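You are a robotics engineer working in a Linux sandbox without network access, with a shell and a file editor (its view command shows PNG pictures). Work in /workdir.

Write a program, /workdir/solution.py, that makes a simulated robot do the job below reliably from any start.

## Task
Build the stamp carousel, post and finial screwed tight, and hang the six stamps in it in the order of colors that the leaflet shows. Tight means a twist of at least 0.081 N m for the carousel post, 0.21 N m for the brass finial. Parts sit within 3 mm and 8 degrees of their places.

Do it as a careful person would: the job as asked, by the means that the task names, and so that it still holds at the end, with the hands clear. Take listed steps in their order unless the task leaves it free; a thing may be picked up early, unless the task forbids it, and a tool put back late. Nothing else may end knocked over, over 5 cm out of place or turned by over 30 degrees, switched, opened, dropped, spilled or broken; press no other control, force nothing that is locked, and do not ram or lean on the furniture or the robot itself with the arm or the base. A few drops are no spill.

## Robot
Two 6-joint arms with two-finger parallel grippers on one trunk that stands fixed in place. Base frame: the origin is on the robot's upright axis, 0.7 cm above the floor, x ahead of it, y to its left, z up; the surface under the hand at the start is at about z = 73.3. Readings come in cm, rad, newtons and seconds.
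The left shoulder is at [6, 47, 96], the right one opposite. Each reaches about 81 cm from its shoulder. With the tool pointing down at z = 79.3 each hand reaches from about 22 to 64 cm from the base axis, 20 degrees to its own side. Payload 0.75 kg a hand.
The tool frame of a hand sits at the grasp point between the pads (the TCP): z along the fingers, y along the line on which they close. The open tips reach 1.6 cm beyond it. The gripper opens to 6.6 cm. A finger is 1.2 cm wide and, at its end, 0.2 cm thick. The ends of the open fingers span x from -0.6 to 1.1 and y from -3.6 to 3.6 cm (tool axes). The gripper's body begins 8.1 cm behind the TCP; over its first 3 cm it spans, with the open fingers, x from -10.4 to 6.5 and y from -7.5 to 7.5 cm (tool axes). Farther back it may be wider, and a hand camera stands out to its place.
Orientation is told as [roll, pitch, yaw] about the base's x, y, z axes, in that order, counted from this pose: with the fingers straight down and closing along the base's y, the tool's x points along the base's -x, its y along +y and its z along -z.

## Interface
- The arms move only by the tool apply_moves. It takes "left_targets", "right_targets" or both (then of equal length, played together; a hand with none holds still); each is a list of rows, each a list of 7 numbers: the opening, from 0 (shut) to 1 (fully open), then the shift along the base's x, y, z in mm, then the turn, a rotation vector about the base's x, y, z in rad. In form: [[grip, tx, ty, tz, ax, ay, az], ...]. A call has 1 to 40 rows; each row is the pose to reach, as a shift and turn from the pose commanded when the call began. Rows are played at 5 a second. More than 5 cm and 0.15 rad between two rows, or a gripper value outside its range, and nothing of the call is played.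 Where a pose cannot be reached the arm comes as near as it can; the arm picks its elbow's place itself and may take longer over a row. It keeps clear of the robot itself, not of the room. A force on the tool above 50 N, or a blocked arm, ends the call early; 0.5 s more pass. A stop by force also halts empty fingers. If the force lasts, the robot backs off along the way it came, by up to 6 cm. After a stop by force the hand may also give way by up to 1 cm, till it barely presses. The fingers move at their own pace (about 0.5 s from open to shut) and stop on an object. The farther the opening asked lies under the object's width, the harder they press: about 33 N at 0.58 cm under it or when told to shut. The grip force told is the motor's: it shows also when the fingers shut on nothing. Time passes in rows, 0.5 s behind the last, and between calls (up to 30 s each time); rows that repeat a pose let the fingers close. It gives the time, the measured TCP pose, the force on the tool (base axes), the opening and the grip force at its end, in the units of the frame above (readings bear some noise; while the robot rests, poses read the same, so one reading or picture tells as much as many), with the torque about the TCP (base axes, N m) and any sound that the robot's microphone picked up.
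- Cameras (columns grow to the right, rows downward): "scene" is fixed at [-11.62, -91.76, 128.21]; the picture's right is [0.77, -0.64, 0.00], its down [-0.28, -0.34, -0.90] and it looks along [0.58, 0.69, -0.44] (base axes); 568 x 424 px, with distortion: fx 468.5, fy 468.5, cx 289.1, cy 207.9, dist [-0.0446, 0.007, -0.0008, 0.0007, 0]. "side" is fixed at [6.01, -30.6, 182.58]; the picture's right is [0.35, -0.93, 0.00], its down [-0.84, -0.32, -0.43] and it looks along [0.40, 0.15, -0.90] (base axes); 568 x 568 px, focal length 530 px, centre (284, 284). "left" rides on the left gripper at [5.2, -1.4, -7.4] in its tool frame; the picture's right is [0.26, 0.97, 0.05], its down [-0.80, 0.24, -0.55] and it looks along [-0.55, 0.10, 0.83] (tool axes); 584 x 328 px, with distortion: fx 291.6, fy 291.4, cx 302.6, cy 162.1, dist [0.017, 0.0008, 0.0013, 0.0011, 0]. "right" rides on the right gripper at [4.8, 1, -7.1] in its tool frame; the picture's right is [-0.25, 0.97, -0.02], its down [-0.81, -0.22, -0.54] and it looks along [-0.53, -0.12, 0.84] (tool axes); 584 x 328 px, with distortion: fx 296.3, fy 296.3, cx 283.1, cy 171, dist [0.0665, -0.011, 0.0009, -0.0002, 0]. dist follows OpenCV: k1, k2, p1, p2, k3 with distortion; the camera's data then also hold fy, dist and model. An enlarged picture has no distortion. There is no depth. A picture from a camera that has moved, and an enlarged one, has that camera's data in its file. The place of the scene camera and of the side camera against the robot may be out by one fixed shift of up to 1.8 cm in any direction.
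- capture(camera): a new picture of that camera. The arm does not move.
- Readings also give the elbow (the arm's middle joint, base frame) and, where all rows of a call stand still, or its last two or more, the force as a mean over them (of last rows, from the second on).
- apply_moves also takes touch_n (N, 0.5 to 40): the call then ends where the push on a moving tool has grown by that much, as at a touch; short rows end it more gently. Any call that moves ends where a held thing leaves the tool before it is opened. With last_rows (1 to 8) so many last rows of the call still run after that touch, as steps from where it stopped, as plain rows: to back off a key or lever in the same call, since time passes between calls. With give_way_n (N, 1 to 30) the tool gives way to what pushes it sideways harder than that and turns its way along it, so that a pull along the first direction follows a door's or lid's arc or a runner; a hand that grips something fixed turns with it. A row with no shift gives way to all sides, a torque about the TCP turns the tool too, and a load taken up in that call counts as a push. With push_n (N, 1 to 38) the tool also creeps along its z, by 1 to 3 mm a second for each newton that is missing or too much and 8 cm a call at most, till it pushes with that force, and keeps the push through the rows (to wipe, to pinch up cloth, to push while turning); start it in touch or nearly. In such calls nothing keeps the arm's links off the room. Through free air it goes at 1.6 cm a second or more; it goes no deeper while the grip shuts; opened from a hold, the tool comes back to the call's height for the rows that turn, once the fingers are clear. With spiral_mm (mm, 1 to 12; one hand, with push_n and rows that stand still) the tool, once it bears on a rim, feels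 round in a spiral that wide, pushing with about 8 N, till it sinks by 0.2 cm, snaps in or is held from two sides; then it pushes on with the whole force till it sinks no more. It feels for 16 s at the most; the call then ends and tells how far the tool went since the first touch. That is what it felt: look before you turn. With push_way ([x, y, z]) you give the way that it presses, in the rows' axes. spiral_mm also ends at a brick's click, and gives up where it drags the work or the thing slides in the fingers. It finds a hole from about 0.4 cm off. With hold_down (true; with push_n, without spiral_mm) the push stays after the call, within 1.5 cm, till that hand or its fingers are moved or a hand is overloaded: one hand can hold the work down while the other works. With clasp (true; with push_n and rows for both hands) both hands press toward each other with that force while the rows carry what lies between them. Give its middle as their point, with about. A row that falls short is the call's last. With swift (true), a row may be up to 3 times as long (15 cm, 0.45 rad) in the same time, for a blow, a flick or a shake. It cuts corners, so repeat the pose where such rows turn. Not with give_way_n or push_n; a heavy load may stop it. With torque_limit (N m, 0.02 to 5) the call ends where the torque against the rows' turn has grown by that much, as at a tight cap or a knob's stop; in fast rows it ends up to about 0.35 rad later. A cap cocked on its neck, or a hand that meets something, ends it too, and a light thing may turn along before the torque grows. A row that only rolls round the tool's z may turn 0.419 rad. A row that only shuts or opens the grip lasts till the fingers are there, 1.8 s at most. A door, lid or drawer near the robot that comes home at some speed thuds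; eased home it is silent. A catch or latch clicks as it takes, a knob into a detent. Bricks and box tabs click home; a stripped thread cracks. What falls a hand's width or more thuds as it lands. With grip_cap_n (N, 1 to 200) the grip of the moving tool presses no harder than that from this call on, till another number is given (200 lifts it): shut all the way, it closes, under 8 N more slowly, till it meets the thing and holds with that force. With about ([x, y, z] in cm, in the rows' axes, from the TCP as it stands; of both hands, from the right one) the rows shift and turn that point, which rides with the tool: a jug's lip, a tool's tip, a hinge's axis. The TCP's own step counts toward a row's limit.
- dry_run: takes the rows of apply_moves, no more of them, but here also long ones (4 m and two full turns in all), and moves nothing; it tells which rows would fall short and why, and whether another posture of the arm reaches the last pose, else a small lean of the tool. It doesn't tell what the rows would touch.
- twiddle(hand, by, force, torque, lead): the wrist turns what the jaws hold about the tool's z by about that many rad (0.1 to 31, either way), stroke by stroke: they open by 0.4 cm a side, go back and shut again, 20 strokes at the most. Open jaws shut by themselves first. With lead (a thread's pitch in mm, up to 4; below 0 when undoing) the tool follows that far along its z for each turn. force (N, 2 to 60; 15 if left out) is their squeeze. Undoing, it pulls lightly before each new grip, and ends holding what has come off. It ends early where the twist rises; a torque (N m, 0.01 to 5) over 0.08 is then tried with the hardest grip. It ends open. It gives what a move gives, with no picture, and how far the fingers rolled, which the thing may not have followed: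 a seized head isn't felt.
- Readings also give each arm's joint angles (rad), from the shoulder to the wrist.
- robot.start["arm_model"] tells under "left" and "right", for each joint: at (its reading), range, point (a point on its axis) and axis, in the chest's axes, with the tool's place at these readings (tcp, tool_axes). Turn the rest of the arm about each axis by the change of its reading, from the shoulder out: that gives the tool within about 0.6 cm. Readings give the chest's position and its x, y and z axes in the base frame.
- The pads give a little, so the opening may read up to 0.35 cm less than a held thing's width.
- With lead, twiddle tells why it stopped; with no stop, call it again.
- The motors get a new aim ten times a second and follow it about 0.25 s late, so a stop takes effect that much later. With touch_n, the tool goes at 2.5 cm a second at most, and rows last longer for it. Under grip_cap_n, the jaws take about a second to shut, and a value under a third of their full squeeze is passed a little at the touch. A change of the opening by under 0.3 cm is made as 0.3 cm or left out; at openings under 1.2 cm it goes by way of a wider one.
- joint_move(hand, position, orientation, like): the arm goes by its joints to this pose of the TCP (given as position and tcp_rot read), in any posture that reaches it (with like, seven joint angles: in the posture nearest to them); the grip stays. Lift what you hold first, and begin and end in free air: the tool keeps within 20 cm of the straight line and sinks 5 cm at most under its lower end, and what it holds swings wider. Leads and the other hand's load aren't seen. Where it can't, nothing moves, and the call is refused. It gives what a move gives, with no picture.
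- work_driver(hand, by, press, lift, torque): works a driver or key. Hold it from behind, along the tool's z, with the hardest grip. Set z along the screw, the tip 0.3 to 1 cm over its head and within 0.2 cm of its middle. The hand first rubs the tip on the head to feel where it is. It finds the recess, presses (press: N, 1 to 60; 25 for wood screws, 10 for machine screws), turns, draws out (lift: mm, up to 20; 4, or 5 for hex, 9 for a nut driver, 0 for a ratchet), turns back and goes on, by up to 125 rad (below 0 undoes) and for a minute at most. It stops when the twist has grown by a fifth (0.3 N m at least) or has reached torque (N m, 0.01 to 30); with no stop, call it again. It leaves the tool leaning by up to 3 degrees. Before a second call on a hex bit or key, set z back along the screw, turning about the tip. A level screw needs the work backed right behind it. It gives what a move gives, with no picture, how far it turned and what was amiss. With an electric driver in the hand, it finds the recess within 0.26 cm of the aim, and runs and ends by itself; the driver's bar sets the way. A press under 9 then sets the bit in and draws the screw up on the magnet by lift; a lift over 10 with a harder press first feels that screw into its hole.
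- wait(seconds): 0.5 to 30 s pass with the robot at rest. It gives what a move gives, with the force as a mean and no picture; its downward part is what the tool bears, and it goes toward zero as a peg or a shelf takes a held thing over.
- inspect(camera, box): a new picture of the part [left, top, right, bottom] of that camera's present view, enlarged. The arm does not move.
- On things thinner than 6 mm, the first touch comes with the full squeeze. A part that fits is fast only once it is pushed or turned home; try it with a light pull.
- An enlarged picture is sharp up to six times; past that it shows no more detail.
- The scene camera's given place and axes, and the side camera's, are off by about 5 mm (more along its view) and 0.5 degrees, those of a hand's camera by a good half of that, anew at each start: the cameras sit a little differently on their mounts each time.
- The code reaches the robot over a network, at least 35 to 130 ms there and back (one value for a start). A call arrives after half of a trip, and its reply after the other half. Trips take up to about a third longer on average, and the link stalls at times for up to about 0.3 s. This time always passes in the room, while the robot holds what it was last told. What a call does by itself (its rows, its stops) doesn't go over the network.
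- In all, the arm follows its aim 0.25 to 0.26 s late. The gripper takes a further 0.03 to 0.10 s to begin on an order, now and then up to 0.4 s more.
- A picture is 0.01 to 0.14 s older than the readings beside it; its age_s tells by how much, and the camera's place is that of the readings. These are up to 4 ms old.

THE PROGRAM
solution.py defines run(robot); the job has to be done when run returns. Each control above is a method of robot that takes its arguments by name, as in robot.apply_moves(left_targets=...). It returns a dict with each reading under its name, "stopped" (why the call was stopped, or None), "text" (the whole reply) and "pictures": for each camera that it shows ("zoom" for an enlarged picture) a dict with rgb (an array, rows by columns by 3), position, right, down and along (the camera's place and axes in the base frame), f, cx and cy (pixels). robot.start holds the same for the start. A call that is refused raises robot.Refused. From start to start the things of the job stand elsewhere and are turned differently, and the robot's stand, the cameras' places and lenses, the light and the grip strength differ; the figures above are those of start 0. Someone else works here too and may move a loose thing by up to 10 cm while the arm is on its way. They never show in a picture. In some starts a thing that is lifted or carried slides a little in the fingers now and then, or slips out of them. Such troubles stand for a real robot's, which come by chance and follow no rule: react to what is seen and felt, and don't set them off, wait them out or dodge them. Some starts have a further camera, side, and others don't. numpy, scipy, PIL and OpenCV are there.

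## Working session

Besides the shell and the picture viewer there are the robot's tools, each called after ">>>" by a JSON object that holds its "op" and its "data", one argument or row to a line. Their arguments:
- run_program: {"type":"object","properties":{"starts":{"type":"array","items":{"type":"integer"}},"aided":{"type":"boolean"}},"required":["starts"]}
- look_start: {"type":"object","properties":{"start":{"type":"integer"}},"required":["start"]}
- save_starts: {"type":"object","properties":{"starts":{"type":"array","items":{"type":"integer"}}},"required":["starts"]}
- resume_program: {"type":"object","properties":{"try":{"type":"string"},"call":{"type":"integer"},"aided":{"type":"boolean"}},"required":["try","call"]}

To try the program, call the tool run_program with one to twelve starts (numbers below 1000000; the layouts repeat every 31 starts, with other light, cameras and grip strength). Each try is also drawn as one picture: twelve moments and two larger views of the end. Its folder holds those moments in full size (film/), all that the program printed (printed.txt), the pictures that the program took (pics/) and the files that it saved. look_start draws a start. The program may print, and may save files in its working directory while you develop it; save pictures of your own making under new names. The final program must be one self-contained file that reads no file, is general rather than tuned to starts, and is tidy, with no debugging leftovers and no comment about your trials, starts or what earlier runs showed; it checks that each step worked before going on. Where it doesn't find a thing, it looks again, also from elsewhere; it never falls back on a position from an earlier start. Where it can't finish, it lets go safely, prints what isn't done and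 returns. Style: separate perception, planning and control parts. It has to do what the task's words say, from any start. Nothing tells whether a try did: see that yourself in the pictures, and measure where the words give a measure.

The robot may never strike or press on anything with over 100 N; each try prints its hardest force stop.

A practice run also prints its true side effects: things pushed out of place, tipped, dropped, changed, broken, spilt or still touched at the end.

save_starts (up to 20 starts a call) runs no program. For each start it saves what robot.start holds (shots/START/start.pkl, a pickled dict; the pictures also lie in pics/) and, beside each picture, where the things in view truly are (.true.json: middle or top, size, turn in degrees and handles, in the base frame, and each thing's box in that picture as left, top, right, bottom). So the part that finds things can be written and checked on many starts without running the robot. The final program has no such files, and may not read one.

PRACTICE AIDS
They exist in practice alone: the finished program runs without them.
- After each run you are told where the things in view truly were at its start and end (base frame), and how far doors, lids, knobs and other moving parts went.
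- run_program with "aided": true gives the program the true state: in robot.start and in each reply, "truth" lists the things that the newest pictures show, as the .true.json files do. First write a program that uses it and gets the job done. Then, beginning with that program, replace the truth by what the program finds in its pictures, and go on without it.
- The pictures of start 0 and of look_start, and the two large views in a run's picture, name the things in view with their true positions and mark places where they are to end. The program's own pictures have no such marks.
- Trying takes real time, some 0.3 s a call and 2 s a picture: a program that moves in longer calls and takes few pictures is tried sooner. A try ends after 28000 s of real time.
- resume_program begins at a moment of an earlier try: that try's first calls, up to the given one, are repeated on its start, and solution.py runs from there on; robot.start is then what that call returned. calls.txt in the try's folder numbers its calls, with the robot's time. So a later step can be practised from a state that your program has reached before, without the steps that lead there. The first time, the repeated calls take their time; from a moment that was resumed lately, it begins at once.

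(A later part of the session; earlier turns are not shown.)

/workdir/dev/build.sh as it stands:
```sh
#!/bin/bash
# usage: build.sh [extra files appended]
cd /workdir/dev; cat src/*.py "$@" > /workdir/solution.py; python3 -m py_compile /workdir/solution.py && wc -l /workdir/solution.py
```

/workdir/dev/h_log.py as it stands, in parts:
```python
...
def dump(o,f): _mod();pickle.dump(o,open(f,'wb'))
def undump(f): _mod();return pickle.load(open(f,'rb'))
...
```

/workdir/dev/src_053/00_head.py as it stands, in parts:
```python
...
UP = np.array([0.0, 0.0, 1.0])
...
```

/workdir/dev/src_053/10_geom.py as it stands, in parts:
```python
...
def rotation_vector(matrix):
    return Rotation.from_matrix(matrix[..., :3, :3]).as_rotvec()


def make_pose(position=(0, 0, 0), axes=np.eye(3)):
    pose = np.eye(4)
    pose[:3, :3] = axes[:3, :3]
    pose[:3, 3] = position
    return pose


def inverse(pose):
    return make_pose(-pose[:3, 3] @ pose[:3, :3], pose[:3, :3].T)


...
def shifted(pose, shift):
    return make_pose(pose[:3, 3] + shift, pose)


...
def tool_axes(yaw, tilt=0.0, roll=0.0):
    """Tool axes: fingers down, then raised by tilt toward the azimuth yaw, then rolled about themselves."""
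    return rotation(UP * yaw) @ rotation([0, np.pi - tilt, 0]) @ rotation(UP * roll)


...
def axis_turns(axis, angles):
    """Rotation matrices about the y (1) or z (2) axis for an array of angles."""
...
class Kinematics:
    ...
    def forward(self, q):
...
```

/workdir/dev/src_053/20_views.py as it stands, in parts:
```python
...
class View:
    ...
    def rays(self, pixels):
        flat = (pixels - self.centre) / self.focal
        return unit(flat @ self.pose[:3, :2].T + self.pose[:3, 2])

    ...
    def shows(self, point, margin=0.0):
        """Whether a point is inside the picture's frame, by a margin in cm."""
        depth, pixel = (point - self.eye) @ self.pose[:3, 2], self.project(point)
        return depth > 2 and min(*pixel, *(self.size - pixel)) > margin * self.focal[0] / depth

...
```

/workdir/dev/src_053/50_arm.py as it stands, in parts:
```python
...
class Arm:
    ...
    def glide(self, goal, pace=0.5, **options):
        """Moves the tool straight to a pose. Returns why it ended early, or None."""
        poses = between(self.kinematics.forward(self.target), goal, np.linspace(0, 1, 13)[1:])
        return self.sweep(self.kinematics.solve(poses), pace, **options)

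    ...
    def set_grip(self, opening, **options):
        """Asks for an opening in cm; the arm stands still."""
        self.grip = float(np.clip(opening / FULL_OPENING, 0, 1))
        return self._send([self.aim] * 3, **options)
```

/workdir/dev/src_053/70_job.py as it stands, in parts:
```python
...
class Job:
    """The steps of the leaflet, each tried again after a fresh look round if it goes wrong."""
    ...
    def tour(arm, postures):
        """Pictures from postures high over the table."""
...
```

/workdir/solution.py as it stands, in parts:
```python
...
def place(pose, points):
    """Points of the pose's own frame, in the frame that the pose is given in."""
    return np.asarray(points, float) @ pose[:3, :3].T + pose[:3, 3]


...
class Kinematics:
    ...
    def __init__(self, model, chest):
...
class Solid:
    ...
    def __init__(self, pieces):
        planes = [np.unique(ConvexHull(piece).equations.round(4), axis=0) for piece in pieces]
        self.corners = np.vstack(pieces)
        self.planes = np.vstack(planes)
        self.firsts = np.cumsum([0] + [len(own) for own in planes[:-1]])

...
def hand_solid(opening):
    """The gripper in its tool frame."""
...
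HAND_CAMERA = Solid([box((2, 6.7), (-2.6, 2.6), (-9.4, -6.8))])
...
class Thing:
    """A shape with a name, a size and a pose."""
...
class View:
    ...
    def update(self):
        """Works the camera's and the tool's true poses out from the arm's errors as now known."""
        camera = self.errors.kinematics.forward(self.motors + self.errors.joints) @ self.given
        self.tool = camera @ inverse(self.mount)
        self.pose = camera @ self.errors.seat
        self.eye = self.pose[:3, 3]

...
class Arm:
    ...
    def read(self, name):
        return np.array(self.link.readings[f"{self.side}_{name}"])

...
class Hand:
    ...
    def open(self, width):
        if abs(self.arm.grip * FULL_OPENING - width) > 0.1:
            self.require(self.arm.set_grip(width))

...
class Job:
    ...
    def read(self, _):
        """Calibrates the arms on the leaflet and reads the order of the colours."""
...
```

View /workdir/runs/063_start147/film.png

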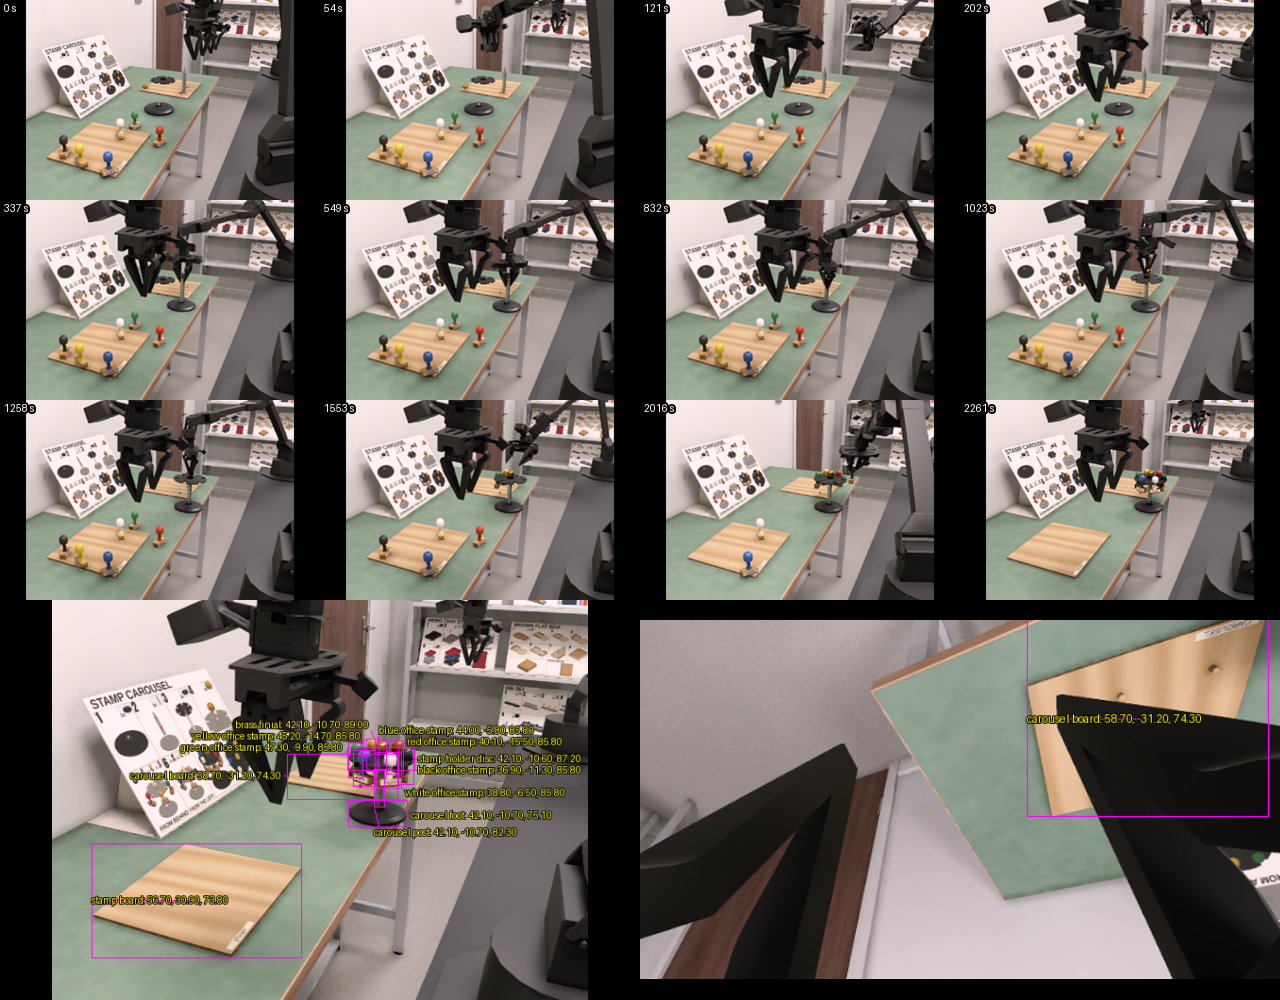

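```bash
cd /workdir/runs; sed -n 2113,2260p ../dev/final_053.py; grep -E "STEP|   turn |MOUTH|TROUBLE" 063_start147/log.txt | sed 's/  */ /g' | cut -c1-230 | head -70
```

```text
class Screwing:
    """Screws the post onto the foot, or the finial onto the post, stroke by stroke."""

    FIRST_ROLL, STROKE = -2.4, 4.7
    PRESS, HARD_PRESSES = 3.0, (7.0, 12.0, 18.0, 18.0)
    RISE = 0.06                             # N m: the twist that shows that a part is down
    RESERVE, LEAST_RESERVE = 0.075, 0.02    # N m: what is added to the twist asked for, to be sure

    def __init__(self, hand, name):
        self.hand, self.arm, self.scene = hand, hand.arm, hand.scene
        self.name, self.screw = name, SCREWS[name]
        self.drag, self.angle = [], 0.0

    def _over_stud(self, shift):
        """The pose of the load with its mouth at a shift from the top of the stud, and the wrist wound back."""
        mouth = self.scene.stud_top(self.name) + shift
        return make_pose(mouth, pointing_down(self.arm.kinematics, mouth, self.FIRST_ROLL) @ self.hand.load.pose)

    def _look_at_both(self, views, level):
        views.append(self.hand.look(level))
        self.scene.measure_carousel(views[-2:], level)
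        load = self.hand.load
        if lean(load.pose, -UP) > 0.1 or norm(load.level(0)[:2]) > 0.45:
            raise Trouble(f"{load} sits askew in the fingers")

    def start(self):
        """Sets the load on the stud and turns it until the thread has centred it and draws it down."""
        hand, views = self.hand, []
        hand.travel(hand.tool_for(self._over_stud(4 * UP)))
        self._look_at_both(views, 0.4)
        hand.carry(self._over_stud(1.0 * UP))
        self._look_at_both(views, 0.2)
        for attempt in range(4):
            hand.carry(self._over_stud(0.3 * UP * (attempt == 0)), 0.2, touching=attempt > 0)
            hand.align(self._over_stud(0.3 * UP * (attempt == 0)))
            hand.require(self.arm.bear(self.PRESS + 2))
            if self._catches(0.18 + 0.04 * attempt):
                hand.require(self.arm.bear(0))
                hand.let_go()
                self.scene.mount(self.name)
                return
            hand.require(self.arm.roll(-self.STROKE - 0.4))
            self.angle = 0.0
        raise Trouble(f"the thread of {hand.load} does not catch")

    def _catches(self, play):
        height = self.arm.pose[2, 3]
        self._turn(1.2)
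        sinking = height - self.arm.pose[2, 3]
        try:
            self._look_at_both([], 0.2)
        except Trouble:
            if not self.hand.grips(self.hand.load):
                raise
            return False
        mouth = self.hand.held.level(0) - self.scene.stud_top(self.name)
        return sinking > 0.025 and norm(mouth[:2]) < play + 0.2 * (mouth[2] < -0.2)

    def finish(self):
        """Runs the part down until the twist rises, and tightens it."""
        hand, presses = self.hand, list(self.HARD_PRESSES)
        while presses:
            turns_left = self.screw.turns - (self.angle + self.STROKE) / (2 * np.pi)
            self._grip_anew(self.FIRST_ROLL, self.screw.off_axis, self.screw.grip_force)
            hand.require(self.arm.bear(self.PRESS))
            seated = self._turn(0.3, watchful=True) if turns_left < 1.2 else self._turn(1.2)
            self._ease_and_open()
            if seated or turns_left < -0.5:
                twist = self._tighten(presses[0])
                if twist > self.screw.tight + (self.RESERVE if len(presses) > 2 else self.LEAST_RESERVE):
                    return
                if twist > self.RISE or turns_left < -3:
                    presses.pop(0)
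        raise Trouble(f"the {self.name} does not get tight")

    def return_to_work(self):
        """Brings the open fingers over the part, whose thread has caught before."""
        thing = self.scene.things[self.name]
        self.hand.open(opening_for(thing))
        self.hand.travel(pointing_down(self.arm.kinematics, thing.level(thing.shape.height) + 4 * UP, self.FIRST_ROLL))
        self.scene.measure(self.name, [self.hand.look()], freedom(0.5, 0.3))

    def retighten(self):
        """Twists the finial once more, and through it the post, since work on the disc may have eased them."""
        self.return_to_work()
        for press in self.HARD_PRESSES[1:]:
            twist = self._tighten(press)
            self.hand.back_off()
            self.scene.follow_turn(self.hand.look(), 0.0)
            if twist > self.screw.tight + self.LEAST_RESERVE:
                return
        raise Trouble("the carousel does not get tight")

    def turn_carousel(self, angle):
        """Turns the whole carousel clockwise by its tight finial, for a stroke at most."""
        self.return_to_work()
        self._grip_anew(self.FIRST_ROLL, self.screw.off_axis, 200)
        count = int(np.ceil(min(angle, self.STROKE) / 0.8))
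        for step in [min(angle, self.STROKE) / count] * count:
            self.hand.require(self.arm.bear(0) or self.arm.roll(step, 0.1))
            self.scene.follow_turn(self.hand.look(), -0.8 * step)    # the finial slips a little in the fingers
        self._ease_and_open()
        self.hand.back_off()
        self.scene.follow_turn(self.hand.look(), 0.0)

    def _grip_anew(self, roll, off_axis, force):
        hand, arm = self.hand, self.arm
        hand.require(arm.roll(roll - arm.posture[5] * arm.kinematics.mirror))
        thing = self.scene.measure(self.name, [hand.look()], freedom(0.25, 0.12))
        tool = (pointing_down(arm.kinematics, thing.level(self.screw.tips) + TIPS * UP, roll)
                @ make_pose([-off_axis, 0, 0]))
        if norm((tool - arm.pose)[:3, 3]) > 0.5:
            hand.move(tool, 0.3)
        arm.settle(tool, TIPS * UP, 0.1, 0.15)
        hand.shut_on(thing, force)

    def _ease_and_open(self):
        self.hand.require(self.arm.bear(0))
        self.hand.open(opening_for(self.scene.things[self.name]))

    def _turn(self, step, watchful=False):
        """Rolls for a stroke. Returns True if it stopped because the twist rose over what free turning takes."""
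        count = int(np.ceil(self.STROKE / step))
        for _ in range(count):
            self.hand.require(self.arm.roll(self.STROKE / count))
            self.angle += self.STROKE / count
            if watchful and self._twist(1) > self.RISE - 0.01 and self._twist(4) > self.RISE:
                return True
            self.drag.append(self.arm.twist())
        return False

    def _twist(self, readings):
        return self.arm.twist(readings) - np.median(self.drag)

    def _tighten(self, press):
        """Twists with the hardest grip, leaning on the part so that the foot stays. Returns the twist reached."""
        self._grip_anew(0.0, PAD_MIDDLE, 200)
        self.hand.require(self.arm.bear(press))
        wanted, twists = self.screw.tight + self.RESERVE, []
        while len(twists) < 25 and max(twists, default=0) <= wanted:
            self.hand.require(self.arm.roll(0.02))
            twists.append(self._twist(4 if self._twist(1) > wanted - 0.02 else 1))
        self._ease_and_open()
        return twists[-1] if twists[-1] > wanted else np.mean(twists[-10:])


def measure_post(hand):
    """Takes the mean of where the post is seen from all round, which evens out the camera's errors."""
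[1] STEP read the leaflet cpu 0
[70] STEP get the foot into reach cpu 7
[166] STEP screw the post tight cpu 26
[182] MOUTH [-1.6 -1.1 39.6] foo[45.5, -10.2, 75.1]/-109/0 pos[45.4, -10.2, 87.0]/92/1
[185] MOUTH [-0.9 -0.8 7.2] foo[45.5, -10.2, 75.1]/-109/0 pos[45.5, -10.2, 83.8]/92/1
[195] turn False moved [-1.4 1.1 -0.1] 2 2 0 3 [ 1.6 1. 11. ] foo[45.5, -10.2, 75.1]/-109/0 pos[45.3, -10.1, 83.0]/-175/1
[197] MOUTH [-3.4 0.3 -0.9] foo[45.5, -10.2, 75.1]/-109/0 pos[45.3, -10.1, 83.0]/-175/1
[198] TROUBLE the right arm stopped: stopped in row 13 (right hand): the held thing left the tool; the commanded pose is now the measured one
[285] turn False moved [ 1.3 -1.6 -1.1] 0 -1 5 10 [-7.3 -8.1 6.1] foo[42.9, -10.8, 75.1]/-67/0 pos[42.9, -10.8, 82.8]/-7/0
[297] turn False moved [-0.5 0.2 -1. ] 5 6 -2 0 [-3.6 -3.1 -0.1] foo[42.9, -10.8, 75.1]/-67/0 pos[42.9, -10.8, 82.7]/84/0
[310] turn False moved [ 1.1 -0.5 -1.2] 0 0 4 5 [-0.2 -0.9 8.8] foo[42.9, -10.8, 75.1]/-67/0 pos[42.9, -10.8, 82.6]/173/0
[329] turn True moved [ 0.1 -0.2 -0.2] 0 1 8 8* [0.9 0.4 7.7] foo[43.0, -10.6, 75.1]/-68/0 pos[43.0, -10.6, 82.5]/121/0
[365] turn 0.06233252251441065 moved [3.7 3.4 2.1] -1 0 1 0 -1 10 -3 0 3 3 -1 0 11 0 0 11 0 8 9 1 10 7 10 12 9 [ 2.6 2.4 -5.1] foo[43.0, -10.5, 75.1]/-68/0 pos[43.0, -10.5, 82.5]/93/0
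[379] turn True moved [ 0.2 0.7 -0.3] -2 4 7 9* [-4.1 -3.3 9. ] foo[42.9, -10.6, 75.1]/-68/0 pos[42.9, -10.6, 82.5]/43/0
[415] turn 0.0032964579499718386 moved [4.7 0.8 4.5] 8 3 2 4 2 0 3 0 1 0 0 1 1 -1 -2 6 0 0 0 0 5 0 5 2 3 [ 2.5 2.3 -6.8] foo[43.0, -10.6, 75.1]/-68/0 pos[43.0, -10.6, 82.5]/14/0
[428] turn True moved [-0. -0.7 0. ] 0 9 10* [-5.7 -5.2 8.1] foo[43.0, -10.6, 75.1]/-68/0 pos[43.0, -10.6, 82.5]/-19/0
[463] turn 0.03588260062586557 moved [5.3 4.2 3.8] 11 2 6 7 5 10 3 7 4 7 9 1 7 5 9 8 7 5 1 3 3 2 5 3 4 [ 1. -0.4 -6.8] foo[43.1, -10.5, 75.1]/-68/0 pos[43.1, -10.5, 82.5]/-45/0
[475] turn True moved [-0.1 -0. -0. ] 7 7* [-6.8 -6.3 1.6] foo[43.2, -10.5, 75.1]/-68/0 pos[43.2, -10.5, 82.5]/11/0
[510] turn 0.021603826779455083 moved [5.6 3. 4.5] 3 4 0 -1 1 4 2 0 1 2 -2 1 6 2 2 6 4 1 1 5 1 6 6 -1 2 [ 0.6 -0.2 -8.3] foo[43.4, -10.4, 75.1]/-68/0 pos[43.4, -10.4, 82.5]/-19/0
[540] turn False moved [-0.3 0.4 -0.9] 2 9 7* 4 7 8* 5 3 5 4 -4 7 0 0 0 0 5 -2 [-2.8 -3.5 2.1] foo[43.4, -10.3, 75.1]/-68/0 pos[43.4, -10.3, 82.4]/74/0
[579] turn True moved [ 0.4 -0.1 -0.7] 7 2* 8 2* 2 9 6* 9 6* 8 6* 3 8 8* 6 9 10* [-7.2 -9.8 6. ] foo[43.4, -10.4, 75.1]/-68/0 pos[43.4, -10.4, 82.3]/-93/0
[628] turn 0.1637221614847142 moved [6.2 4.7 6.1] 7 8 8 7 18 16* 16 16* 16 15* 17 14* 14 9 8 8 11 14 17 13* 20 16* 18 19* [ 0.1 -0.8 -6.9] foo[43.5, -10.2, 75.1]/-69/0 pos[43.5, -10.2, 82.3]/-98/0
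[640] STEP put the disc on cpu 135
[672] STEP screw the finial tight cpu 136
[716] MOUTH [ 1.4 0.2 39.8] foo[43.6, -10.2, 75.1]/-69/0 fin[43.9, -10.2, 93.7]/-84/0
[719] MOUTH [ 0.1 -0.5 9.3] foo[43.6, -10.2, 75.1]/-69/0 fin[43.7, -10.2, 90.7]/-84/0
[732] turn False moved [ 0.4 -2.1 -1.4] 3 1 8 3 [-5.4 -6.5 7.2] foo[43.5, -10.3, 75.1]/-70/0 fin[43.5, -10.3, 89.7]/11/0
[734] MOUTH [-0.1 -1. -0.5] foo[43.5, -10.3, 75.1]/-70/0 fin[43.5, -10.3, 89.7]/10/0
[747] turn False moved [ 0.8 -2.8 -1.3] 5 4 7 0 [-4.6 -6.5 4.7] foo[43.3, -10.3, 75.1]/-72/0 fin[43.3, -10.3, 89.6]/105/0
[762] turn False moved [-0.1 0.1 -1. ] 6 0 4 3 [-3.7 -4.4 1.3] foo[43.1, -10.2, 75.1]/-74/0 fin[43.1, -10.2, 89.5]/-164/0
[781] turn False moved [-1.4 0.3 -0.8] 3 -1 0 0 [-3.1 -1.2 1.1] foo[43.1, -10.3, 75.1]/-75/0 fin[43.1, -10.3, 89.4]/-72/0
[793] turn False moved [ 0.7 -1.8 -1.6] 2 7 1 7 [-6.2 -7.5 7.7] foo[43.0, -10.4, 75.1]/-76/0 fin[43.0, -10.4, 89.3]/17/0
[818] turn False moved [ 1.2 -1.6 -0.8] 6 6 4 4 1 5 1 6 1 2 0 0 4 2 7 4 [ 0.2 -3.1 3.2] foo[42.9, -10.4, 75.1]/-77/0 fin[42.9, -10.4, 89.2]/108/0
[841] turn False moved [ 0.8 -0.6 -1.1] 4 6 4 4 7 7 2 3 4 6 1 4 4 4 0 4 [ 5.2 3.3 12.2] foo[42.9, -10.4, 75.1]/-77/0 fin[42.9, -10.4, 89.1]/-161/0
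[865] turn False moved [-0.2 -1.9 -0.8] 3 5 5 4 4 -1 5 5 7 0 3 1 2 3 2 5 [ 0.3 -2.1 0.4] foo[42.8, -10.4, 75.1]/-79/0 fin[42.8, -10.4, 89.1]/-71/0
[904] turn -0.013771944710024972 moved [2.9 4. 1.9] 5 1 -2 5 4 3 3 1 2 1 0 1 0 4 4 -1 2 1 3 5 5 0 3 7 2 [ 0.4 0.6 -7.2] foo[42.8, -10.4, 75.1]/-79/0 fin[42.8, -10.4, 89.0]/-100/0
[924] turn True moved [-0.4 -1.5 -1.3] 0 2 5 1 4 -2 10 8* 21 17* [1.3 1.2 7.4] foo[42.4, -10.7, 75.1]/-84/0 fin[42.4, -10.7, 89.0]/126/0
[965] turn 0.2305090569738341 moved [0.6 1.5 1.9] 22 26 27 26 25 26 27 28 28 26 27 30 24* 28 27 29 25 31 25* 30 27 29 27 27 26 28 22 [ 3. 3. -3.6] foo[42.2, -10.5, 75.1]/-109/0 fin[42.2, -10.5, 89.0]/98/0
[975] turn True moved [-0.4 0.5 -1.2] 16 19* [5.6 4.6 7.8] foo[42.2, -10.5, 75.1]/-113/0 fin[42.2, -10.5, 89.0]/94/0
[1016] turn 0.2874356169047305 moved [2.3 1.1 1.9] 20 35 31* 33 29* 34 30* 37 31* 40 32* 35 32* 35 32* [ 1.9 3.2 -5.8] foo[42.1, -10.5, 75.1]/-118/0 fin[42.1, -10.5, 89.0]/86/0
[1021] STEP hang the green stamp cpu 140
[1062] STEP hang the yellow stamp cpu 142
[1145] STEP hang the red stamp cpu 169
[1285] TROUBLE no good grip on the red stamp was found
[1427] STEP hang the black stamp cpu 195
[1461] STEP hang the white stamp cpu 197
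[1498] STEP hang the blue stamp cpu 199
[1536] STEP try post and finial for tightness cpu 200
[1559] turn 0.29409239075993365 moved [ 4. 1.3 -41.1] 0 8 16 24 25 29 36 33* [ 7.8 9.2 -3.8] foo[42.1, -10.7, 75.1]/-119/0 fin[42.1, -10.7, 89.0]/84/0
[1564] STEP look the stamps over cpu 202
[1581] TROUBLE the left arm has no good place to look from
```

```bash
cd /workdir/runs; grep -E "STEP|HOP|TROUBLE|SITE" 063_start153/log.txt | sed 's/  */ /g' | cut -c1-130; grep -n -B6 -A3 "TROUBLE the left" 063_start153/log.txt | sed 's/  */ /g' | cut -c1-330; grep -E "   turn |MOUTH" 063_start153/log.txt | grep -o "foot\[[^]]*\]/[-0-9]*" | tr '\n' ' '
```

```text
[1] STEP read the leaflet cpu 0
[69] STEP get the foot into reach cpu 8
[139] SITE [25.6 -7.8 73.87]
[170] STEP screw the post tight cpu 24
[170] HOP post right tilt 0 cost 0.4 [25.18 -8.05 76.79] True
[324] STEP put the disc on cpu 25
[324] HOP disc right tilt 0 cost 0.4 [25.22 -8.52 85.67] True
[357] STEP screw the finial tight cpu 26
[357] HOP finial right tilt 0 cost 0.8 [25.32 -8.44 87.88] True
[372] TROUBLE the right arm stopped: stopped in row 10 (right hand): the held thing left the tool; the commanded pose is now the m
[444] HOP finial right tilt 0 cost 0.6 [25.18 -8.55 87.89] True
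[703] STEP hang the green stamp cpu 90
[703] HOP green right tilt 11 cost 1.1 [ 28.95 -11.42 82.21] True
[745] STEP hang the yellow stamp cpu 92
[745] HOP yellow left tilt 0 cost 4.5 [32.8 3. 73.98] False
[774] HOP yellow right tilt 0 cost 1.1 [ 24.76 -13.55 82.21] True
[813] STEP hang the white stamp cpu 95
[813] HOP white left tilt 22 cost 7.0 [40. -4.2 73.98] False
[840] HOP white right tilt 11 cost 3.0 [ 20.79 -10.84 82.18] True
[881] STEP hang the black stamp cpu 99
[881] HOP black left tilt 45 cost 7.3 [ 40. -12.6 73.98] False
[887] TROUBLE the left arm stopped: left hand out of reach, approached as far as the arm can
[961] HOP black left tilt 45 cost 7.4 [ 40. -12.6 73.98] False
[972] TROUBLE the left arm stopped: stopped in row 8 (left hand): the force on the tool passed its limit at 50 N (the readings are
[1052] HOP black left tilt 22 cost 6.8 [40. -4.2 73.94] False
[1076] HOP black right tilt 11 cost 2.2 [21.23 -5.95 82.16] True
[1121] STEP hang the red stamp cpu 148
[1121] HOP red left tilt 11 cost 0.9 [25.49 -3.8 82.16] True
[1158] STEP hang the blue stamp cpu 150
[1158] HOP blue left tilt 22 cost 1.8 [29.49 -6.66 82.22] True
[1198] STEP try post and finial for tightness cpu 152
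[1227] STEP look the stamps over cpu 154
558-[882] go right [-0.09 -0.39 2.03 0. 1.4 -0. ] [-2.5 -0.3 -0.8]
559-[883] go left [ 0.56 0.36 2.13 0.76 1.19 -2.5 ] [0.3 0.1 1.5]
560-[885] fit q0.57 s0.5 black p[19.68 18.74 74.05] lean[0. 0.] yaw33 s0.917 d [ 3.1 -0.1 0.3] vsT [ 2 1 -1] Tyaw -145 tilt 0
561-[885] fit q0.56 s0.5 black p[19.72 18.78 74.07] lean[0. 0.] yaw33 s0.917 d [3.4 0.2 0.5] vsT [ 2 2 -1] Tyaw -145 tilt 0
562-[886] move err [-0.2 0.2 0.1] left p[21.72 20.09 82.1 ] lean[-34.13 -21.9 ] F[2.6 0.2 4.7] M[ 0.02 0.27 -0.2 ] w3.85 g0
563-[887] reply apply_moves {} {'left hand out of reach, approached as far as the arm can': "row 5 (row 5: the arm would meet the robot's body; short by 0.3 cm and 0.0 rad)"}
564:[887] TROUBLE the left arm stopped: left hand out of reach, approached as far as the arm can
565-[889] move err [-2.6 -0.9 -1.1] left p[21.92 20.17 82.38] lean[-34.1 -21.73] F[ -1.9 -0.6 -10.5] M[-0.05 -0.26 0.17] w3.85 g0
566-[890] move err [-1.5 0.9 -1.7] left p[23.55 21.41 84.33] lean[-34.14 -21.48] F[-1.9 -0.8 -9.7] M[-0.06 -0.3 0.24] w3.85 g0
567-[891] go left [-0.09 -0.39 2.03 0. 1.4 -0. ] [ 0.1 -1.2 2.1]
--
610-[966] move err [ 0.3 -1.2 0.7] left p[22.1 17.99 82.18] lean[-39.54 8.61] F[ 1.3 -1.1 5.1] M[ 0.25 0.18 -0.13] w3.80 g0
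611-[967] move err [ 0.3 -0.2 1.6] left p[20.03 18.54 80.15] lean[-39.44 8.57] F[ 3.8 -1.4 5.7] M[ 0.22 0.19 -0.11] w3.80 g0
612-[969] fit q0.63 s1.1 black p[19.62 18.62 74.02] lean[0. 0.] yaw33 s0.917 d [-0.5 -0. -0.5] vsT [ 1 0 -1] Tyaw -145 tilt 0
613-[970] settle True 1 [-0.4 -0.1 0.4]
614-[971] shut -0.13 left p[19.89 18.54 79.92] lean[-39.59 8.26] F[ 1. -0.4 5.7] M[ 0.17 0.21 -0.2 ] w2.16 g32
615-[972] reply apply_moves {} {'stopped': 'stopped in row 8 (left hand): the force on the tool passed its limit at 50 N (the readings are from after the stop); the commanded pose is now the measured one'}
616:[972] TROUBLE the left arm stopped: stopped in row 8 (left hand): the force on the tool passed its limit at 50 N (the readings are from after the stop); the commanded pose is now the measured one
617-[973] move err [-0.2 -1. 0.7] left p[19.22 18.65 81.5 ] lean[-40.27 9.59] F[-3.4 3.5 4.3] M[0.15 0.29 0.03] w2.16 g33
618-[974] move err [-0.6 -0.2 0.5] left p[19.4 18.66 80.84] lean[-40.27 9.16] F[-6.3 7.1 5.7] M[ 0.2 0.2 -0.13] w2.16 g33
619-[975] move err [-0.7 -1. 2.2] left p[19.6 18.51 80.38] lean[-39.9 8.64] F[-9.6 10.1 9.5] M[ 0.02 -0.17 -0.02] w2.16 g33
```

```bash
cd /workdir/dev; cmp ../solution.py final_053.py && echo "solution = 053"; cat > ld.py <<'E'
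import sys,types,pickle,glob,os,numpy as np
def load(src=None):
    code=''.join(open(f).read() for f in sorted(glob.glob('/workdir/dev/%s/*.py'%(src or 'src'))))
    m=types.ModuleType('solution');exec(compile(code,'sol','exec'),m.__dict__)
    m.Thing.__setstate__=lambda s,x:s.__init__(*x)
    class U(pickle.Unpickler):
        def find_class(self,mod,name):
            if hasattr(m,name) and not mod.startswith(('numpy','scipy','builtins','itertools','collections')): return getattr(m,name)
            return super().find_class(mod,name)
    m.undump=lambda f:U(open('/workdir/runs/'+f,'rb')).load()
    np.set_printoptions(precision=2,suppress=True,linewidth=200)
    return m
E
cat > t153.py <<'E'
from ld import *
m=load();globals().update(m.__dict__)
start,calls=undump('063_start153/calls.pkl')
job,T=undump('063_start153/ck_881.pkl');arm=job.arms[0]
for n,name,k,r in calls:
    if n in (886,887,967,971,972,973,974):
        arm.link.readings=r
        for lab,P in (('read',arm.pose_as_read),('true',arm.pose)):
            own=np.vstack([hand_solid(round(arm.opening,1)).corners,HAND_CAMERA.corners]);c=place(P,own);i=np.argsort(c[:,0])[[0,3]]
            print(n,lab,P[:3,3],'minx',c[i[0]],own[i[0]],c[i[1]],own[i[1]])
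        print('    F',r['left_ft_force'],r['left_moment'],[ (t['centre'],t['yaw'],t['tilt']) for t in r.get('truth',[]) if 'black' in t['name']])
E
python3 t153.py; ls ../runs/063_start153/film ../runs/062_start153/film; ls ../runs/063_start153/pics | grep png | awk -F_ '$1>1010 && $1<1050' | tr '\n' ' '; ls ../shots | wc -l
```

```text
solution = 053
886 read [21.59 20.08 82.23] minx [19.35 21.21 81.25] [-0.15 -2.15  1.62] [19.65 24.11 86.12] [-2.2  -4.55 -3.1 ]
886 true [21.72 20.09 82.1 ] minx [19.51 21.23 81.06] [-0.15 -2.15  1.62] [19.81 24.28 85.84] [-2.2  -4.55 -3.1 ]
    F [2.6, 0.2, 4.7] [0.02, 0.27, -0.2] [([19.5, 18.6, 77.2], -145.0, 0)]
887 read [20.26 19.08 80.51] minx [18.02 20.21 79.53] [-0.15 -2.15  1.62] [18.31 23.11 84.4 ] [-2.2  -4.55 -3.1 ]
887 true [20.4  19.11 80.38] minx [18.18 20.24 79.34] [-0.15 -2.15  1.62] [18.47 23.29 84.12] [-2.2  -4.55 -3.1 ]
    F [2.8, -0.8, 5.4] [0.01, 0.21, -0.23] [([19.5, 18.6, 77.2], -145.0, 0)]
967 read [20.02 18.52 80.3 ] minx [18.26 15.76 94.46] [-10.8   2.5  -9.4] [19.15 16.62 78.43] [0.9  2.1  1.62]
967 true [20.03 18.54 80.15] minx [18.37 16.75 79.1 ] [-0.15  2.1   1.62] [19.09 16.59 78.36] [0.9  2.1  1.62]
    F [3.8, -1.4, 5.7] [0.22, 0.19, -0.11] [([19.5, 18.6, 77.2], -145.0, 0)]
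971 read [19.88 18.53 80.07] minx [18.18 15.71 94.23] [-10.8   2.5  -9.4] [18.87 19.88 79.06] [-0.15 -1.1   1.62]
971 true [19.89 18.54 79.92] minx [18.39 16.26 94.19] [-10.8   2.5  -9.4] [18.89 19.87 78.88] [-0.15 -1.1   1.62]
    F [1.0, -0.4, 5.7] [0.17, 0.21, -0.2] [([19.5, 18.6, 77.2], -145.0, 0)]
972 read [19.01 18.82 82.22] minx [17.53 17.87 81.11] [-0.15  1.3   1.62] [17.98 20.22 81.3 ] [-0.15 -1.1   1.62]
972 true [19.02 18.82 82.07] minx [17.5  17.85 81.03] [-0.15  1.3   1.62] [18.   20.2  81.12] [-0.15 -1.1   1.62]
    F [-0.4, -0.2, 1.9] [0.13, 0.23, -0.06] [([19.0, 18.8, 79.2], -144.0, 13)]
973 read [19.21 18.65 81.65] minx [17.74 15.45 95.75] [-10.8   2.5  -9.4] [18.19 20.03 80.7 ] [-0.15 -1.1   1.62]
973 true [19.22 18.65 81.5 ] minx [17.71 17.67 80.45] [-0.15  1.3   1.62] [18.21 20.02 80.51] [-0.15 -1.1   1.62]
    F [-3.4, 3.5, 4.3] [0.15, 0.29, 0.03] [([19.3, 18.6, 78.6], -144.0, 14)]
974 read [19.39 18.65 80.99] minx [17.91 17.67 79.89] [-0.15  1.3   1.62] [18.37 20.02 80.02] [-0.15 -1.1   1.62]
974 true [19.4  18.66 80.84] minx [17.89 17.67 79.81] [-0.15  1.3   1.62] [18.39 20.01 79.84] [-0.15 -1.1   1.62]
    F [-6.3, 7.1, 5.7] [0.2, 0.2, -0.13] [([19.5, 18.6, 78.0], -144.0, 14)]
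../runs/062_start153/film:
00_0s.png
01_51s.png
02_104s.png
03_173s.png
04_285s.png
05_444s.png
06_677s.png
07_834s.png
08_1028s.png
09_1283s.png
10_1593s.png
11_1916s.png

../runs/063_start153/film:
00_0s.png
01_52s.png
02_105s.png
03_182s.png
04_285s.png
05_435s.png
06_700s.png
07_863s.png
08_1065s.png
09_1316s.png
10_1626s.png
11_1814s.png
1012_right.png 1015_right.png 1018_right.png 1021_right.png 1026_left.png 1030_left.png 1049_left.png 56
```

```bash
cd /workdir/dev; python3 - <<'E'
import cv2,numpy as np
a=cv2.imread('../runs/062_start153/film/11_1916s.png');print(a.shape)
z=cv2.resize(a[110:230,150:310],(584,438),interpolation=cv2.INTER_CUBIC)[:328]
g=lambda im:(255*(im/255.)**0.55).astype(np.uint8)
L=[g(z)]+[g(cv2.imread('../runs/063_start153/pics/%d_left.png'%n)) for n in (1026,1030)]
cv2.imwrite('../view/stand.png',np.hstack(L))
E
cat > probe_stand.py <<'E'

def run(robot):
    job = Job(robot)
    arm = job.arms[0]
    arm.glide(shifted(arm.pose, (arm.kinematics.shoulder[2] + 10 - arm.pose[2, 3]) * UP), 1.0)
    job.tour(arm, [])
    here = arm.kinematics.forward(arm.aim)
    def dry(poses):
        rows = [[0.58, *(g - here)[:3, 3] * 10, *rotation_vector(g @ inverse(here))] for g in poses]
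        return robot.dry_run(left_targets=np.array(rows).tolist())['text']
    arm.set_grip(3.85)
    own = np.vstack([hand_solid(3.8).corners])
    first = True
    for y, z, yaw, tilt, roll in ((19, 80, -2.6, 0.75, 0), (19, 84, -2.6, 0.75, 0), (19, 88, -2.6, 0.75, 0), (19, 77, -2.6, 0.75, 0), (19, 80, -1.57, 0, 0), (19, 80, 0, 0, 0), (19, 80, -2.8, 0, 0),(19, 80, -2.6, 0.4, 1.57), (5, 80, -1.57, 0, 0)):
        def pose(x): return make_pose(np.array([x, y, z]), tool_axes(yaw, tilt) @ axis_turns(2, np.array(roll)))
        lo, hi = 10.0, 32.0
        for _ in range(7):
            mid = (lo + hi) / 2
            text = dry([shifted(pose(32), 10 * UP), pose(32), pose(mid)])
            if first and 'body' in text: print(text[:300]); first = False
            lo, hi = (mid, hi) if 'body' in text else (lo, mid)
        c = place(pose(hi), own); low = c[c[:, 2] < 90]
        print((y, z, yaw, tilt, roll), 'x %.1f' % hi, 'min', c[c[:, 0].argmin()].round(1), 'low', low[low[:, 0].argmin()].round(1))
E
./build.sh probe_stand.py; grep -n -A5 "^def tool_axes\|^def axis_turns" src/*.py
```

```text
(400, 640, 3)
2654 /workdir/solution.py
src/10_geom.py:73:def tool_axes(yaw, tilt=0.0, roll=0.0):
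src/10_geom.py-74-    """Tool axes: fingers down, then raised by tilt toward the azimuth yaw, then rolled about themselves."""
src/10_geom.py-75-    return rotation(UP * yaw) @ rotation([0, np.pi - tilt, 0]) @ rotation(UP * roll)
src/10_geom.py-76-
src/10_geom.py-77-
src/10_geom.py-78-def between(start, goal, shares):
--
src/10_geom.py:88:def axis_turns(axis, angles):
src/10_geom.py-89-    """Rotation matrices about the y (1) or z (2) axis for an array of angles."""
src/10_geom.py-90-    angles = np.asarray(angles, float)
src/10_geom.py-91-    i, j = (axis + 1) % 3, (axis + 2) % 3
src/10_geom.py-92-    matrices = np.zeros(angles.shape + (3, 3))
src/10_geom.py-93-    matrices[..., axis, axis] = 1
```

>>> {"op": "resume_program", "data": {
  "try": "063_start153",
  "call": 0,
  "aided": true
}}

```text
refused: call: 1 to 1253 in that try
```

View /workdir/view/stand.png

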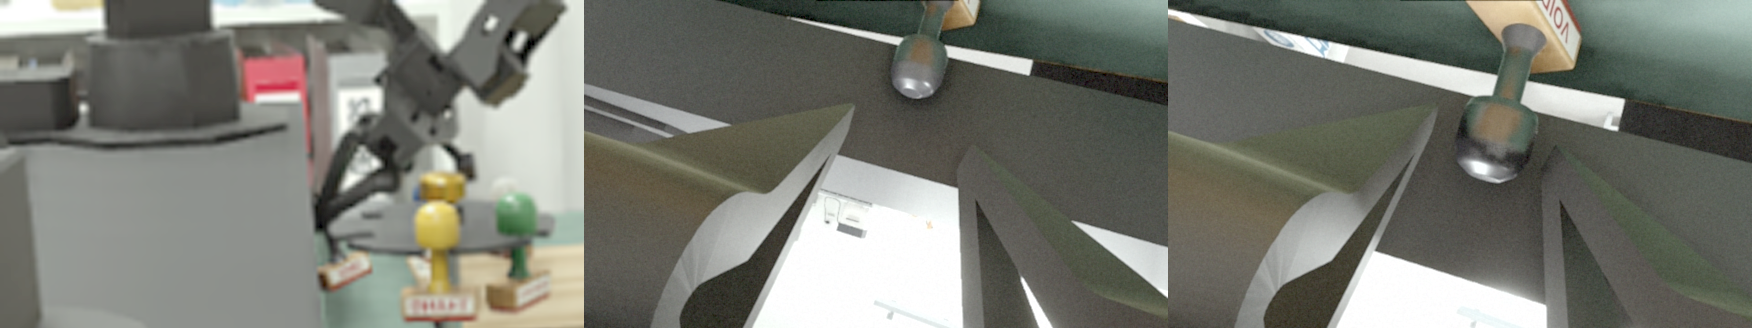

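>>> {"op": "resume_program", "data": {
  "try": "063_start153",
  "call": 1,
  "aided": true
}}

```text
start 153: the program crashed; ended at 1 s after 0 calls; force stops 0; side effects: none; picture: runs/064_start153/film.png
truly, at the start (base frame, cm): carousel foot middle [40.2, -6.2, 75.5], turned 174.0 degrees; stamp holder disc middle [45.7, -31.9, 75.2], turned -127.0 degrees; white office stamp middle [32.9, 30.0, 77.8], turned -52.0 degrees; yellow office stamp middle [27.8, 20.4, 77.8], turned -147.0 degrees; green office stamp middle [29.2, 6.4, 77.2], turned -72.0 degrees; blue office stamp middle [26.8, 30.7, 77.8], turned -68.0 degrees; red office stamp middle [40.0, 9.9, 77.8], turned 6.0 degrees; black office stamp middle [19.5, 18.6, 77.2], turned -145.0 degrees; carousel post middle [37.3, -38.4, 80.5], turned -105.0 degrees; brass finial middle [32.1, -54.3, 75.5], turned 109.0 degrees; carousel leaflet middle [63.5, -7.3, 87.3], turned -86.0 degrees; stamp board middle [36.5, 20.9, 74.3], turned -88.0 degrees
truly, at the end (base frame, cm): carousel foot middle [40.2, -6.2, 75.5], turned 174.0 degrees; stamp holder disc middle [45.7, -31.9, 75.2], turned -127.0 degrees; white office stamp middle [32.9, 30.0, 77.8], turned -52.0 degrees; yellow office stamp middle [27.8, 20.4, 77.8], turned -147.0 degrees; green office stamp middle [29.2, 6.4, 77.2], turned -72.0 degrees; blue office stamp middle [26.8, 30.7, 77.8], turned -68.0 degrees; red office stamp middle [40.0, 9.9, 77.8], turned 6.0 degrees; black office stamp middle [19.5, 18.6, 77.2], turned -145.0 degrees; carousel post middle [37.3, -38.4, 80.5], turned -105.0 degrees; brass finial middle [32.1, -54.3, 75.5], turned 109.0 degrees; carousel leaflet middle [63.5, -7.3,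 87.3], turned -86.0 degrees; stamp board middle [36.5, 20.9, 74.3], turned -88.0 degrees
Traceback (most recent call last):
  File "solution.py", line 2634, in run
    job = Job(robot)
  File "solution.py", line 2418, in __init__
    self.arms = [Arm(link, side) for side in SIDES]
                 ~~~^^^^^^^^^^^^
  File "solution.py", line 1737, in __init__
    self.mount = inverse(self.kinematics.forward(at)) @ stated_pose(start["pictures"][side])
                                                                    ~~~~~~~~~~~~~~~~~^^^^^^
KeyError: 'left'
```

```bash
cd /workdir/dev; cp final_053.py ../solution.py; cat > t153b.py <<'E'
from ld import *
m=load();globals().update(m.__dict__)
start,calls=undump('063_start153/calls.pkl')
for n,name,k,r in calls:
    if n in (971,972): print(n,np.array(k['left_targets']),r['left_joint angles'],r['left_elbow'])
V=undump('063_start153/views.pkl')
vs=[v for v in V if 960<v.number<1062 and v.side=='left' and v.tool[2,3]<92]
for v in vs: print(v.number,v.eye)
print([a for a in dir(vs[0]) if not a.startswith('__')])
pickle.dump([(v.number,v.eye) for v in vs],open('/tmp/x.pkl','wb'))
ims=[]
for v in vs[:2]+vs[-3:-2]:
    im=np.ascontiguousarray((255*(np.clip(v.rgb,0,255)/255.)**0.55).astype(np.uint8)[...,::-1]) if hasattr(v,'rgb') else None
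    ims.append(im)
E
python3 t153b.py; grep -n -A50 "^class View" src/20_views.py | head -80; sed -n '617,626p' ../runs/063_start153/log.txt | sed 's/  */ /g'
```

```text
971 [[0. 0. 0. 0. 0. 0. 0.]
 [0. 0. 0. 0. 0. 0. 0.]
 [0. 0. 0. 0. 0. 0. 0.]] [0.855, 0.616, 0.0, 1.812, 0.431, 1.4, -2.683] [20.61, 30.2, 117.0]
972 [[ 0.    2.65 -2.8  14.12 -0.02 -0.02 -0.  ]
 [ 0.    2.71 -2.33 19.62 -0.02 -0.02 -0.  ]
 [ 0.    2.65 -1.88 27.96 -0.02 -0.02 -0.  ]
 [ 0.    2.87 -2.   36.53 -0.02 -0.02 -0.  ]
 [ 0.    3.82 -3.03 45.5  -0.02 -0.02 -0.  ]
 [ 0.    4.52 -3.77 54.41 -0.02 -0.03 -0.  ]
 [ 0.    4.45 -3.66 60.08 -0.02 -0.03 -0.  ]
 [ 0.    4.38 -3.57 62.9  -0.02 -0.03 -0.  ]] [0.869, 0.578, 0.0, 1.813, 0.428, 1.475, -2.634] [19.8, 30.72, 117.9]
965 [32.64 17.46 85.65]
969 [28.77 18.22 81.38]
1056 [21.04 16.41 93.83]
1060 [18.87 16.08 88.29]
['TONES', 'carried', 'centre', 'errors', 'eye', 'fits', 'focal', 'given', 'imagined', 'motors', 'mount', 'number', 'on_plane', 'opening', 'pose', 'project', 'rays', 'rgb', 'shows', 'side', 'size', 'softened', 'tool', 'update']
23:class View:
24-    """A picture of a hand's camera, freed of distortion, with the pose that it was taken from."""
25-
26-    TONES = (20 * np.sqrt(np.arange(256) + 12.0)).astype(np.float32)
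27-
28-    def __init__(self, picture, errors, motors, mount, opening):
29-        self.focal = np.array([picture["f"], picture.get("fy", picture["f"])])
30-        self.centre = np.array([picture["cx"], picture["cy"]]) - 0.5
31-        self.size = np.array(picture["rgb"].shape[1::-1])
32-        matrix = np.array([[self.focal[0], 0, self.centre[0]], [0, self.focal[1], self.centre[1]], [0, 0, 1]])
33-        source = cv2.initUndistortRectifyMap(matrix, np.array(picture.get("dist", np.zeros(5)), float), None,
34-                                             matrix, tuple(self.size), cv2.CV_32FC2)[0]
35-        self.rgb = cv2.remap(np.asarray(picture["rgb"], np.uint8), source, None, cv2.INTER_CUBIC,
36-                             borderMode=cv2.BORDER_REPLICATE)
37-        self.errors, self.motors, self.mount, self.opening = errors, motors, mount, opening
38-        self.carried = []
39-        self.given = inverse(errors.kinematics.forward(motors)) @ stated_pose(picture)
40-        self.update()
41-
42-    def update(self):
43-        """Works the camera's and the tool's true poses out from the arm's errors as now known."""
44-        camera = self.errors.kinematics.forward(self.motors + self.errors.joints) @ self.given
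45-        self.tool = camera @ inverse(self.mount)
46-        self.pose = camera @ self.errors.seat
47-        self.eye = self.pose[:3, 3]
48-
49-    def imagined(self, tool, opening):
50-        """The same camera, with what the hand carries, at another pose of the tool and opening of the fingers."""
51-        view, motion = copy.copy(self), tool @ inverse(self.tool)
52-        view.tool, view.pose, view.eye, view.opening = tool, motion @ self.pose, place(motion, self.eye), opening
53-        view.carried = [thing.at(motion @ thing.pose) for thing in self.carried]
54-        return view
55-
56-    def project(self, points):
57-        local = (points - self.eye) @ self.pose[:3, :3]
58-        return local[..., :2] / np.maximum(local[..., 2:], 0.2) * self.focal + self.centre
59-
60-    def rays(self, pixels):
61-        flat = (pixels - self.centre) / self.focal
62-        return unit(flat @ self.pose[:3, :2].T + self.pose[:3, 2])
63-
64-    def on_plane(self, pixels, point, normal=UP):
65-        rays = self.rays(pixels)
66-        return self.eye + rays * ((point - self.eye) @ normal / (rays @ normal))[..., None]
67-
68-    def shows(self, point, margin=0.0):
69-        """Whether a point is inside the picture's frame, by a margin in cm."""
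70-        depth, pixel = (point - self.eye) @ self.pose[:3, 2], self.project(point)
71-        return depth > 2 and min(*pixel, *(self.size - pixel)) > margin * self.focal[0] / depth
72-
73-    def softened(self, pixels):
[973] move err [-0.2 -1. 0.7] left p[19.22 18.65 81.5 ] lean[-40.27 9.59] F[-3.4 3.5 4.3] M[0.15 0.29 0.03] w2.16 g33
[974] move err [-0.6 -0.2 0.5] left p[19.4 18.66 80.84] lean[-40.27 9.16] F[-6.3 7.1 5.7] M[ 0.2 0.2 -0.13] w2.16 g33
[975] move err [-0.7 -1. 2.2] left p[19.6 18.51 80.38] lean[-39.9 8.64] F[-9.6 10.1 9.5] M[ 0.02 -0.17 -0.02] w2.16 g33
[976] move err [ 2.1 -1. 7.6] left p[20.11 18.44 80.28] lean[-39.78 7.62] F[-3.6 8.3 18.4] M[ 0.33 0.4 -0.16] w2.16 g33
[977] bear 0 moved [ 2. -2.4 -0.2] left p[20.31 18.21 80.25] lean[-39.02 7.32] F[ 1.8 -1.2 -8.2] M[ 0.21 0.22 -0.1 ] w2.16 g33
[980] move err [-0.7 -0.2 0. ] left p[22.3 17.72 82.41] lean[-38.98 7.14] F[-1.3 0.2 -8.8] M[-0.19 -0.2 0.12] w3.77 g0
[981] move err [-0.2 -0.7 0.1] left p[24.32 17.28 84.59] lean[-39.02 7.02] F[-0.6 -0.9 -7.1] M[-0.26 -0.18 0.13] w3.77 g0
[982] go left [-0.09 -0.39 2.03 0. 1.4 -0. ] [0.4 0.3 0.7]
[985] go left [-0.03 -0.21 1.9 0. 1.75 0. ] [0.1 0.7 0.3]
[988] go left [ 0.49 -0.21 1.9 0. 1.75 0. ] [1.1 0.4 1.1]
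```

```bash
cd /workdir/dev; sed -i 's/^    job = Job(robot)/    for side in SIDES: robot.start["pictures"].update(robot.capture(camera=side)["pictures"])\n    job = Job(robot)/' probe_stand.py; ./build.sh probe_stand.py; cat > t153c.py <<'E'
from ld import *
m=load();globals().update(m.__dict__)
V=undump('063_start153/views.pkl')
# for each view: colour as a function of the ray's angle in the xz plane; edges -> lines in xz; accumulate
xs,zs=np.arange(8,24,0.025),np.arange(72,94,0.025)
X,Z=np.meshgrid(xs,zs);acc=np.zeros(X.shape);cnt=np.zeros(X.shape)
px=np.stack(np.meshgrid(np.arange(4,580),np.arange(4,324)),-1).reshape(-1,2)
use=[v for v in V if v.number in (885,965,969,1056,1060)]+[v for v in V if v.shows(np.array([18,v.eye[1],84]),1)][::6]
for v in use:
    r=v.rays(px);a=np.arctan2(r[:,2],-r[:,0]);b=((a+np.pi)/0.003).astype(int)
    g=np.sqrt(v.rgb[px[:,1],px[:,0]].mean(1)+5)
    n=np.bincount(b,minlength=2100);prof=np.bincount(b,g,2100)/np.maximum(n,1)
    e=np.abs(np.gradient(prof))*(np.minimum(np.roll(n,1),np.roll(n,-1))>120)
    B=((np.arctan2(Z-v.eye[2],-(X-v.eye[0]))+np.pi)/0.003).astype(int)
    acc+=np.minimum(e,0.6)[B]
print(len(use))
im=cv2.cvtColor((255*acc/acc.max()).astype(np.uint8)[::-1],cv2.COLOR_GRAY2BGR)
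for x in range(8,24,2): cv2.putText(im,'|%d'%x,(int((x-8)*40)-2,875),0,.45,(0,255,255))
for z in range(72,94,2): cv2.putText(im,'-%d'%z,(0,int((94-z)*40)+4),0,.45,(0,255,255))
cv2.imwrite('../view/beam.png',im)
E
python3 t153c.py
```

```text
2655 /workdir/solution.py
14
```

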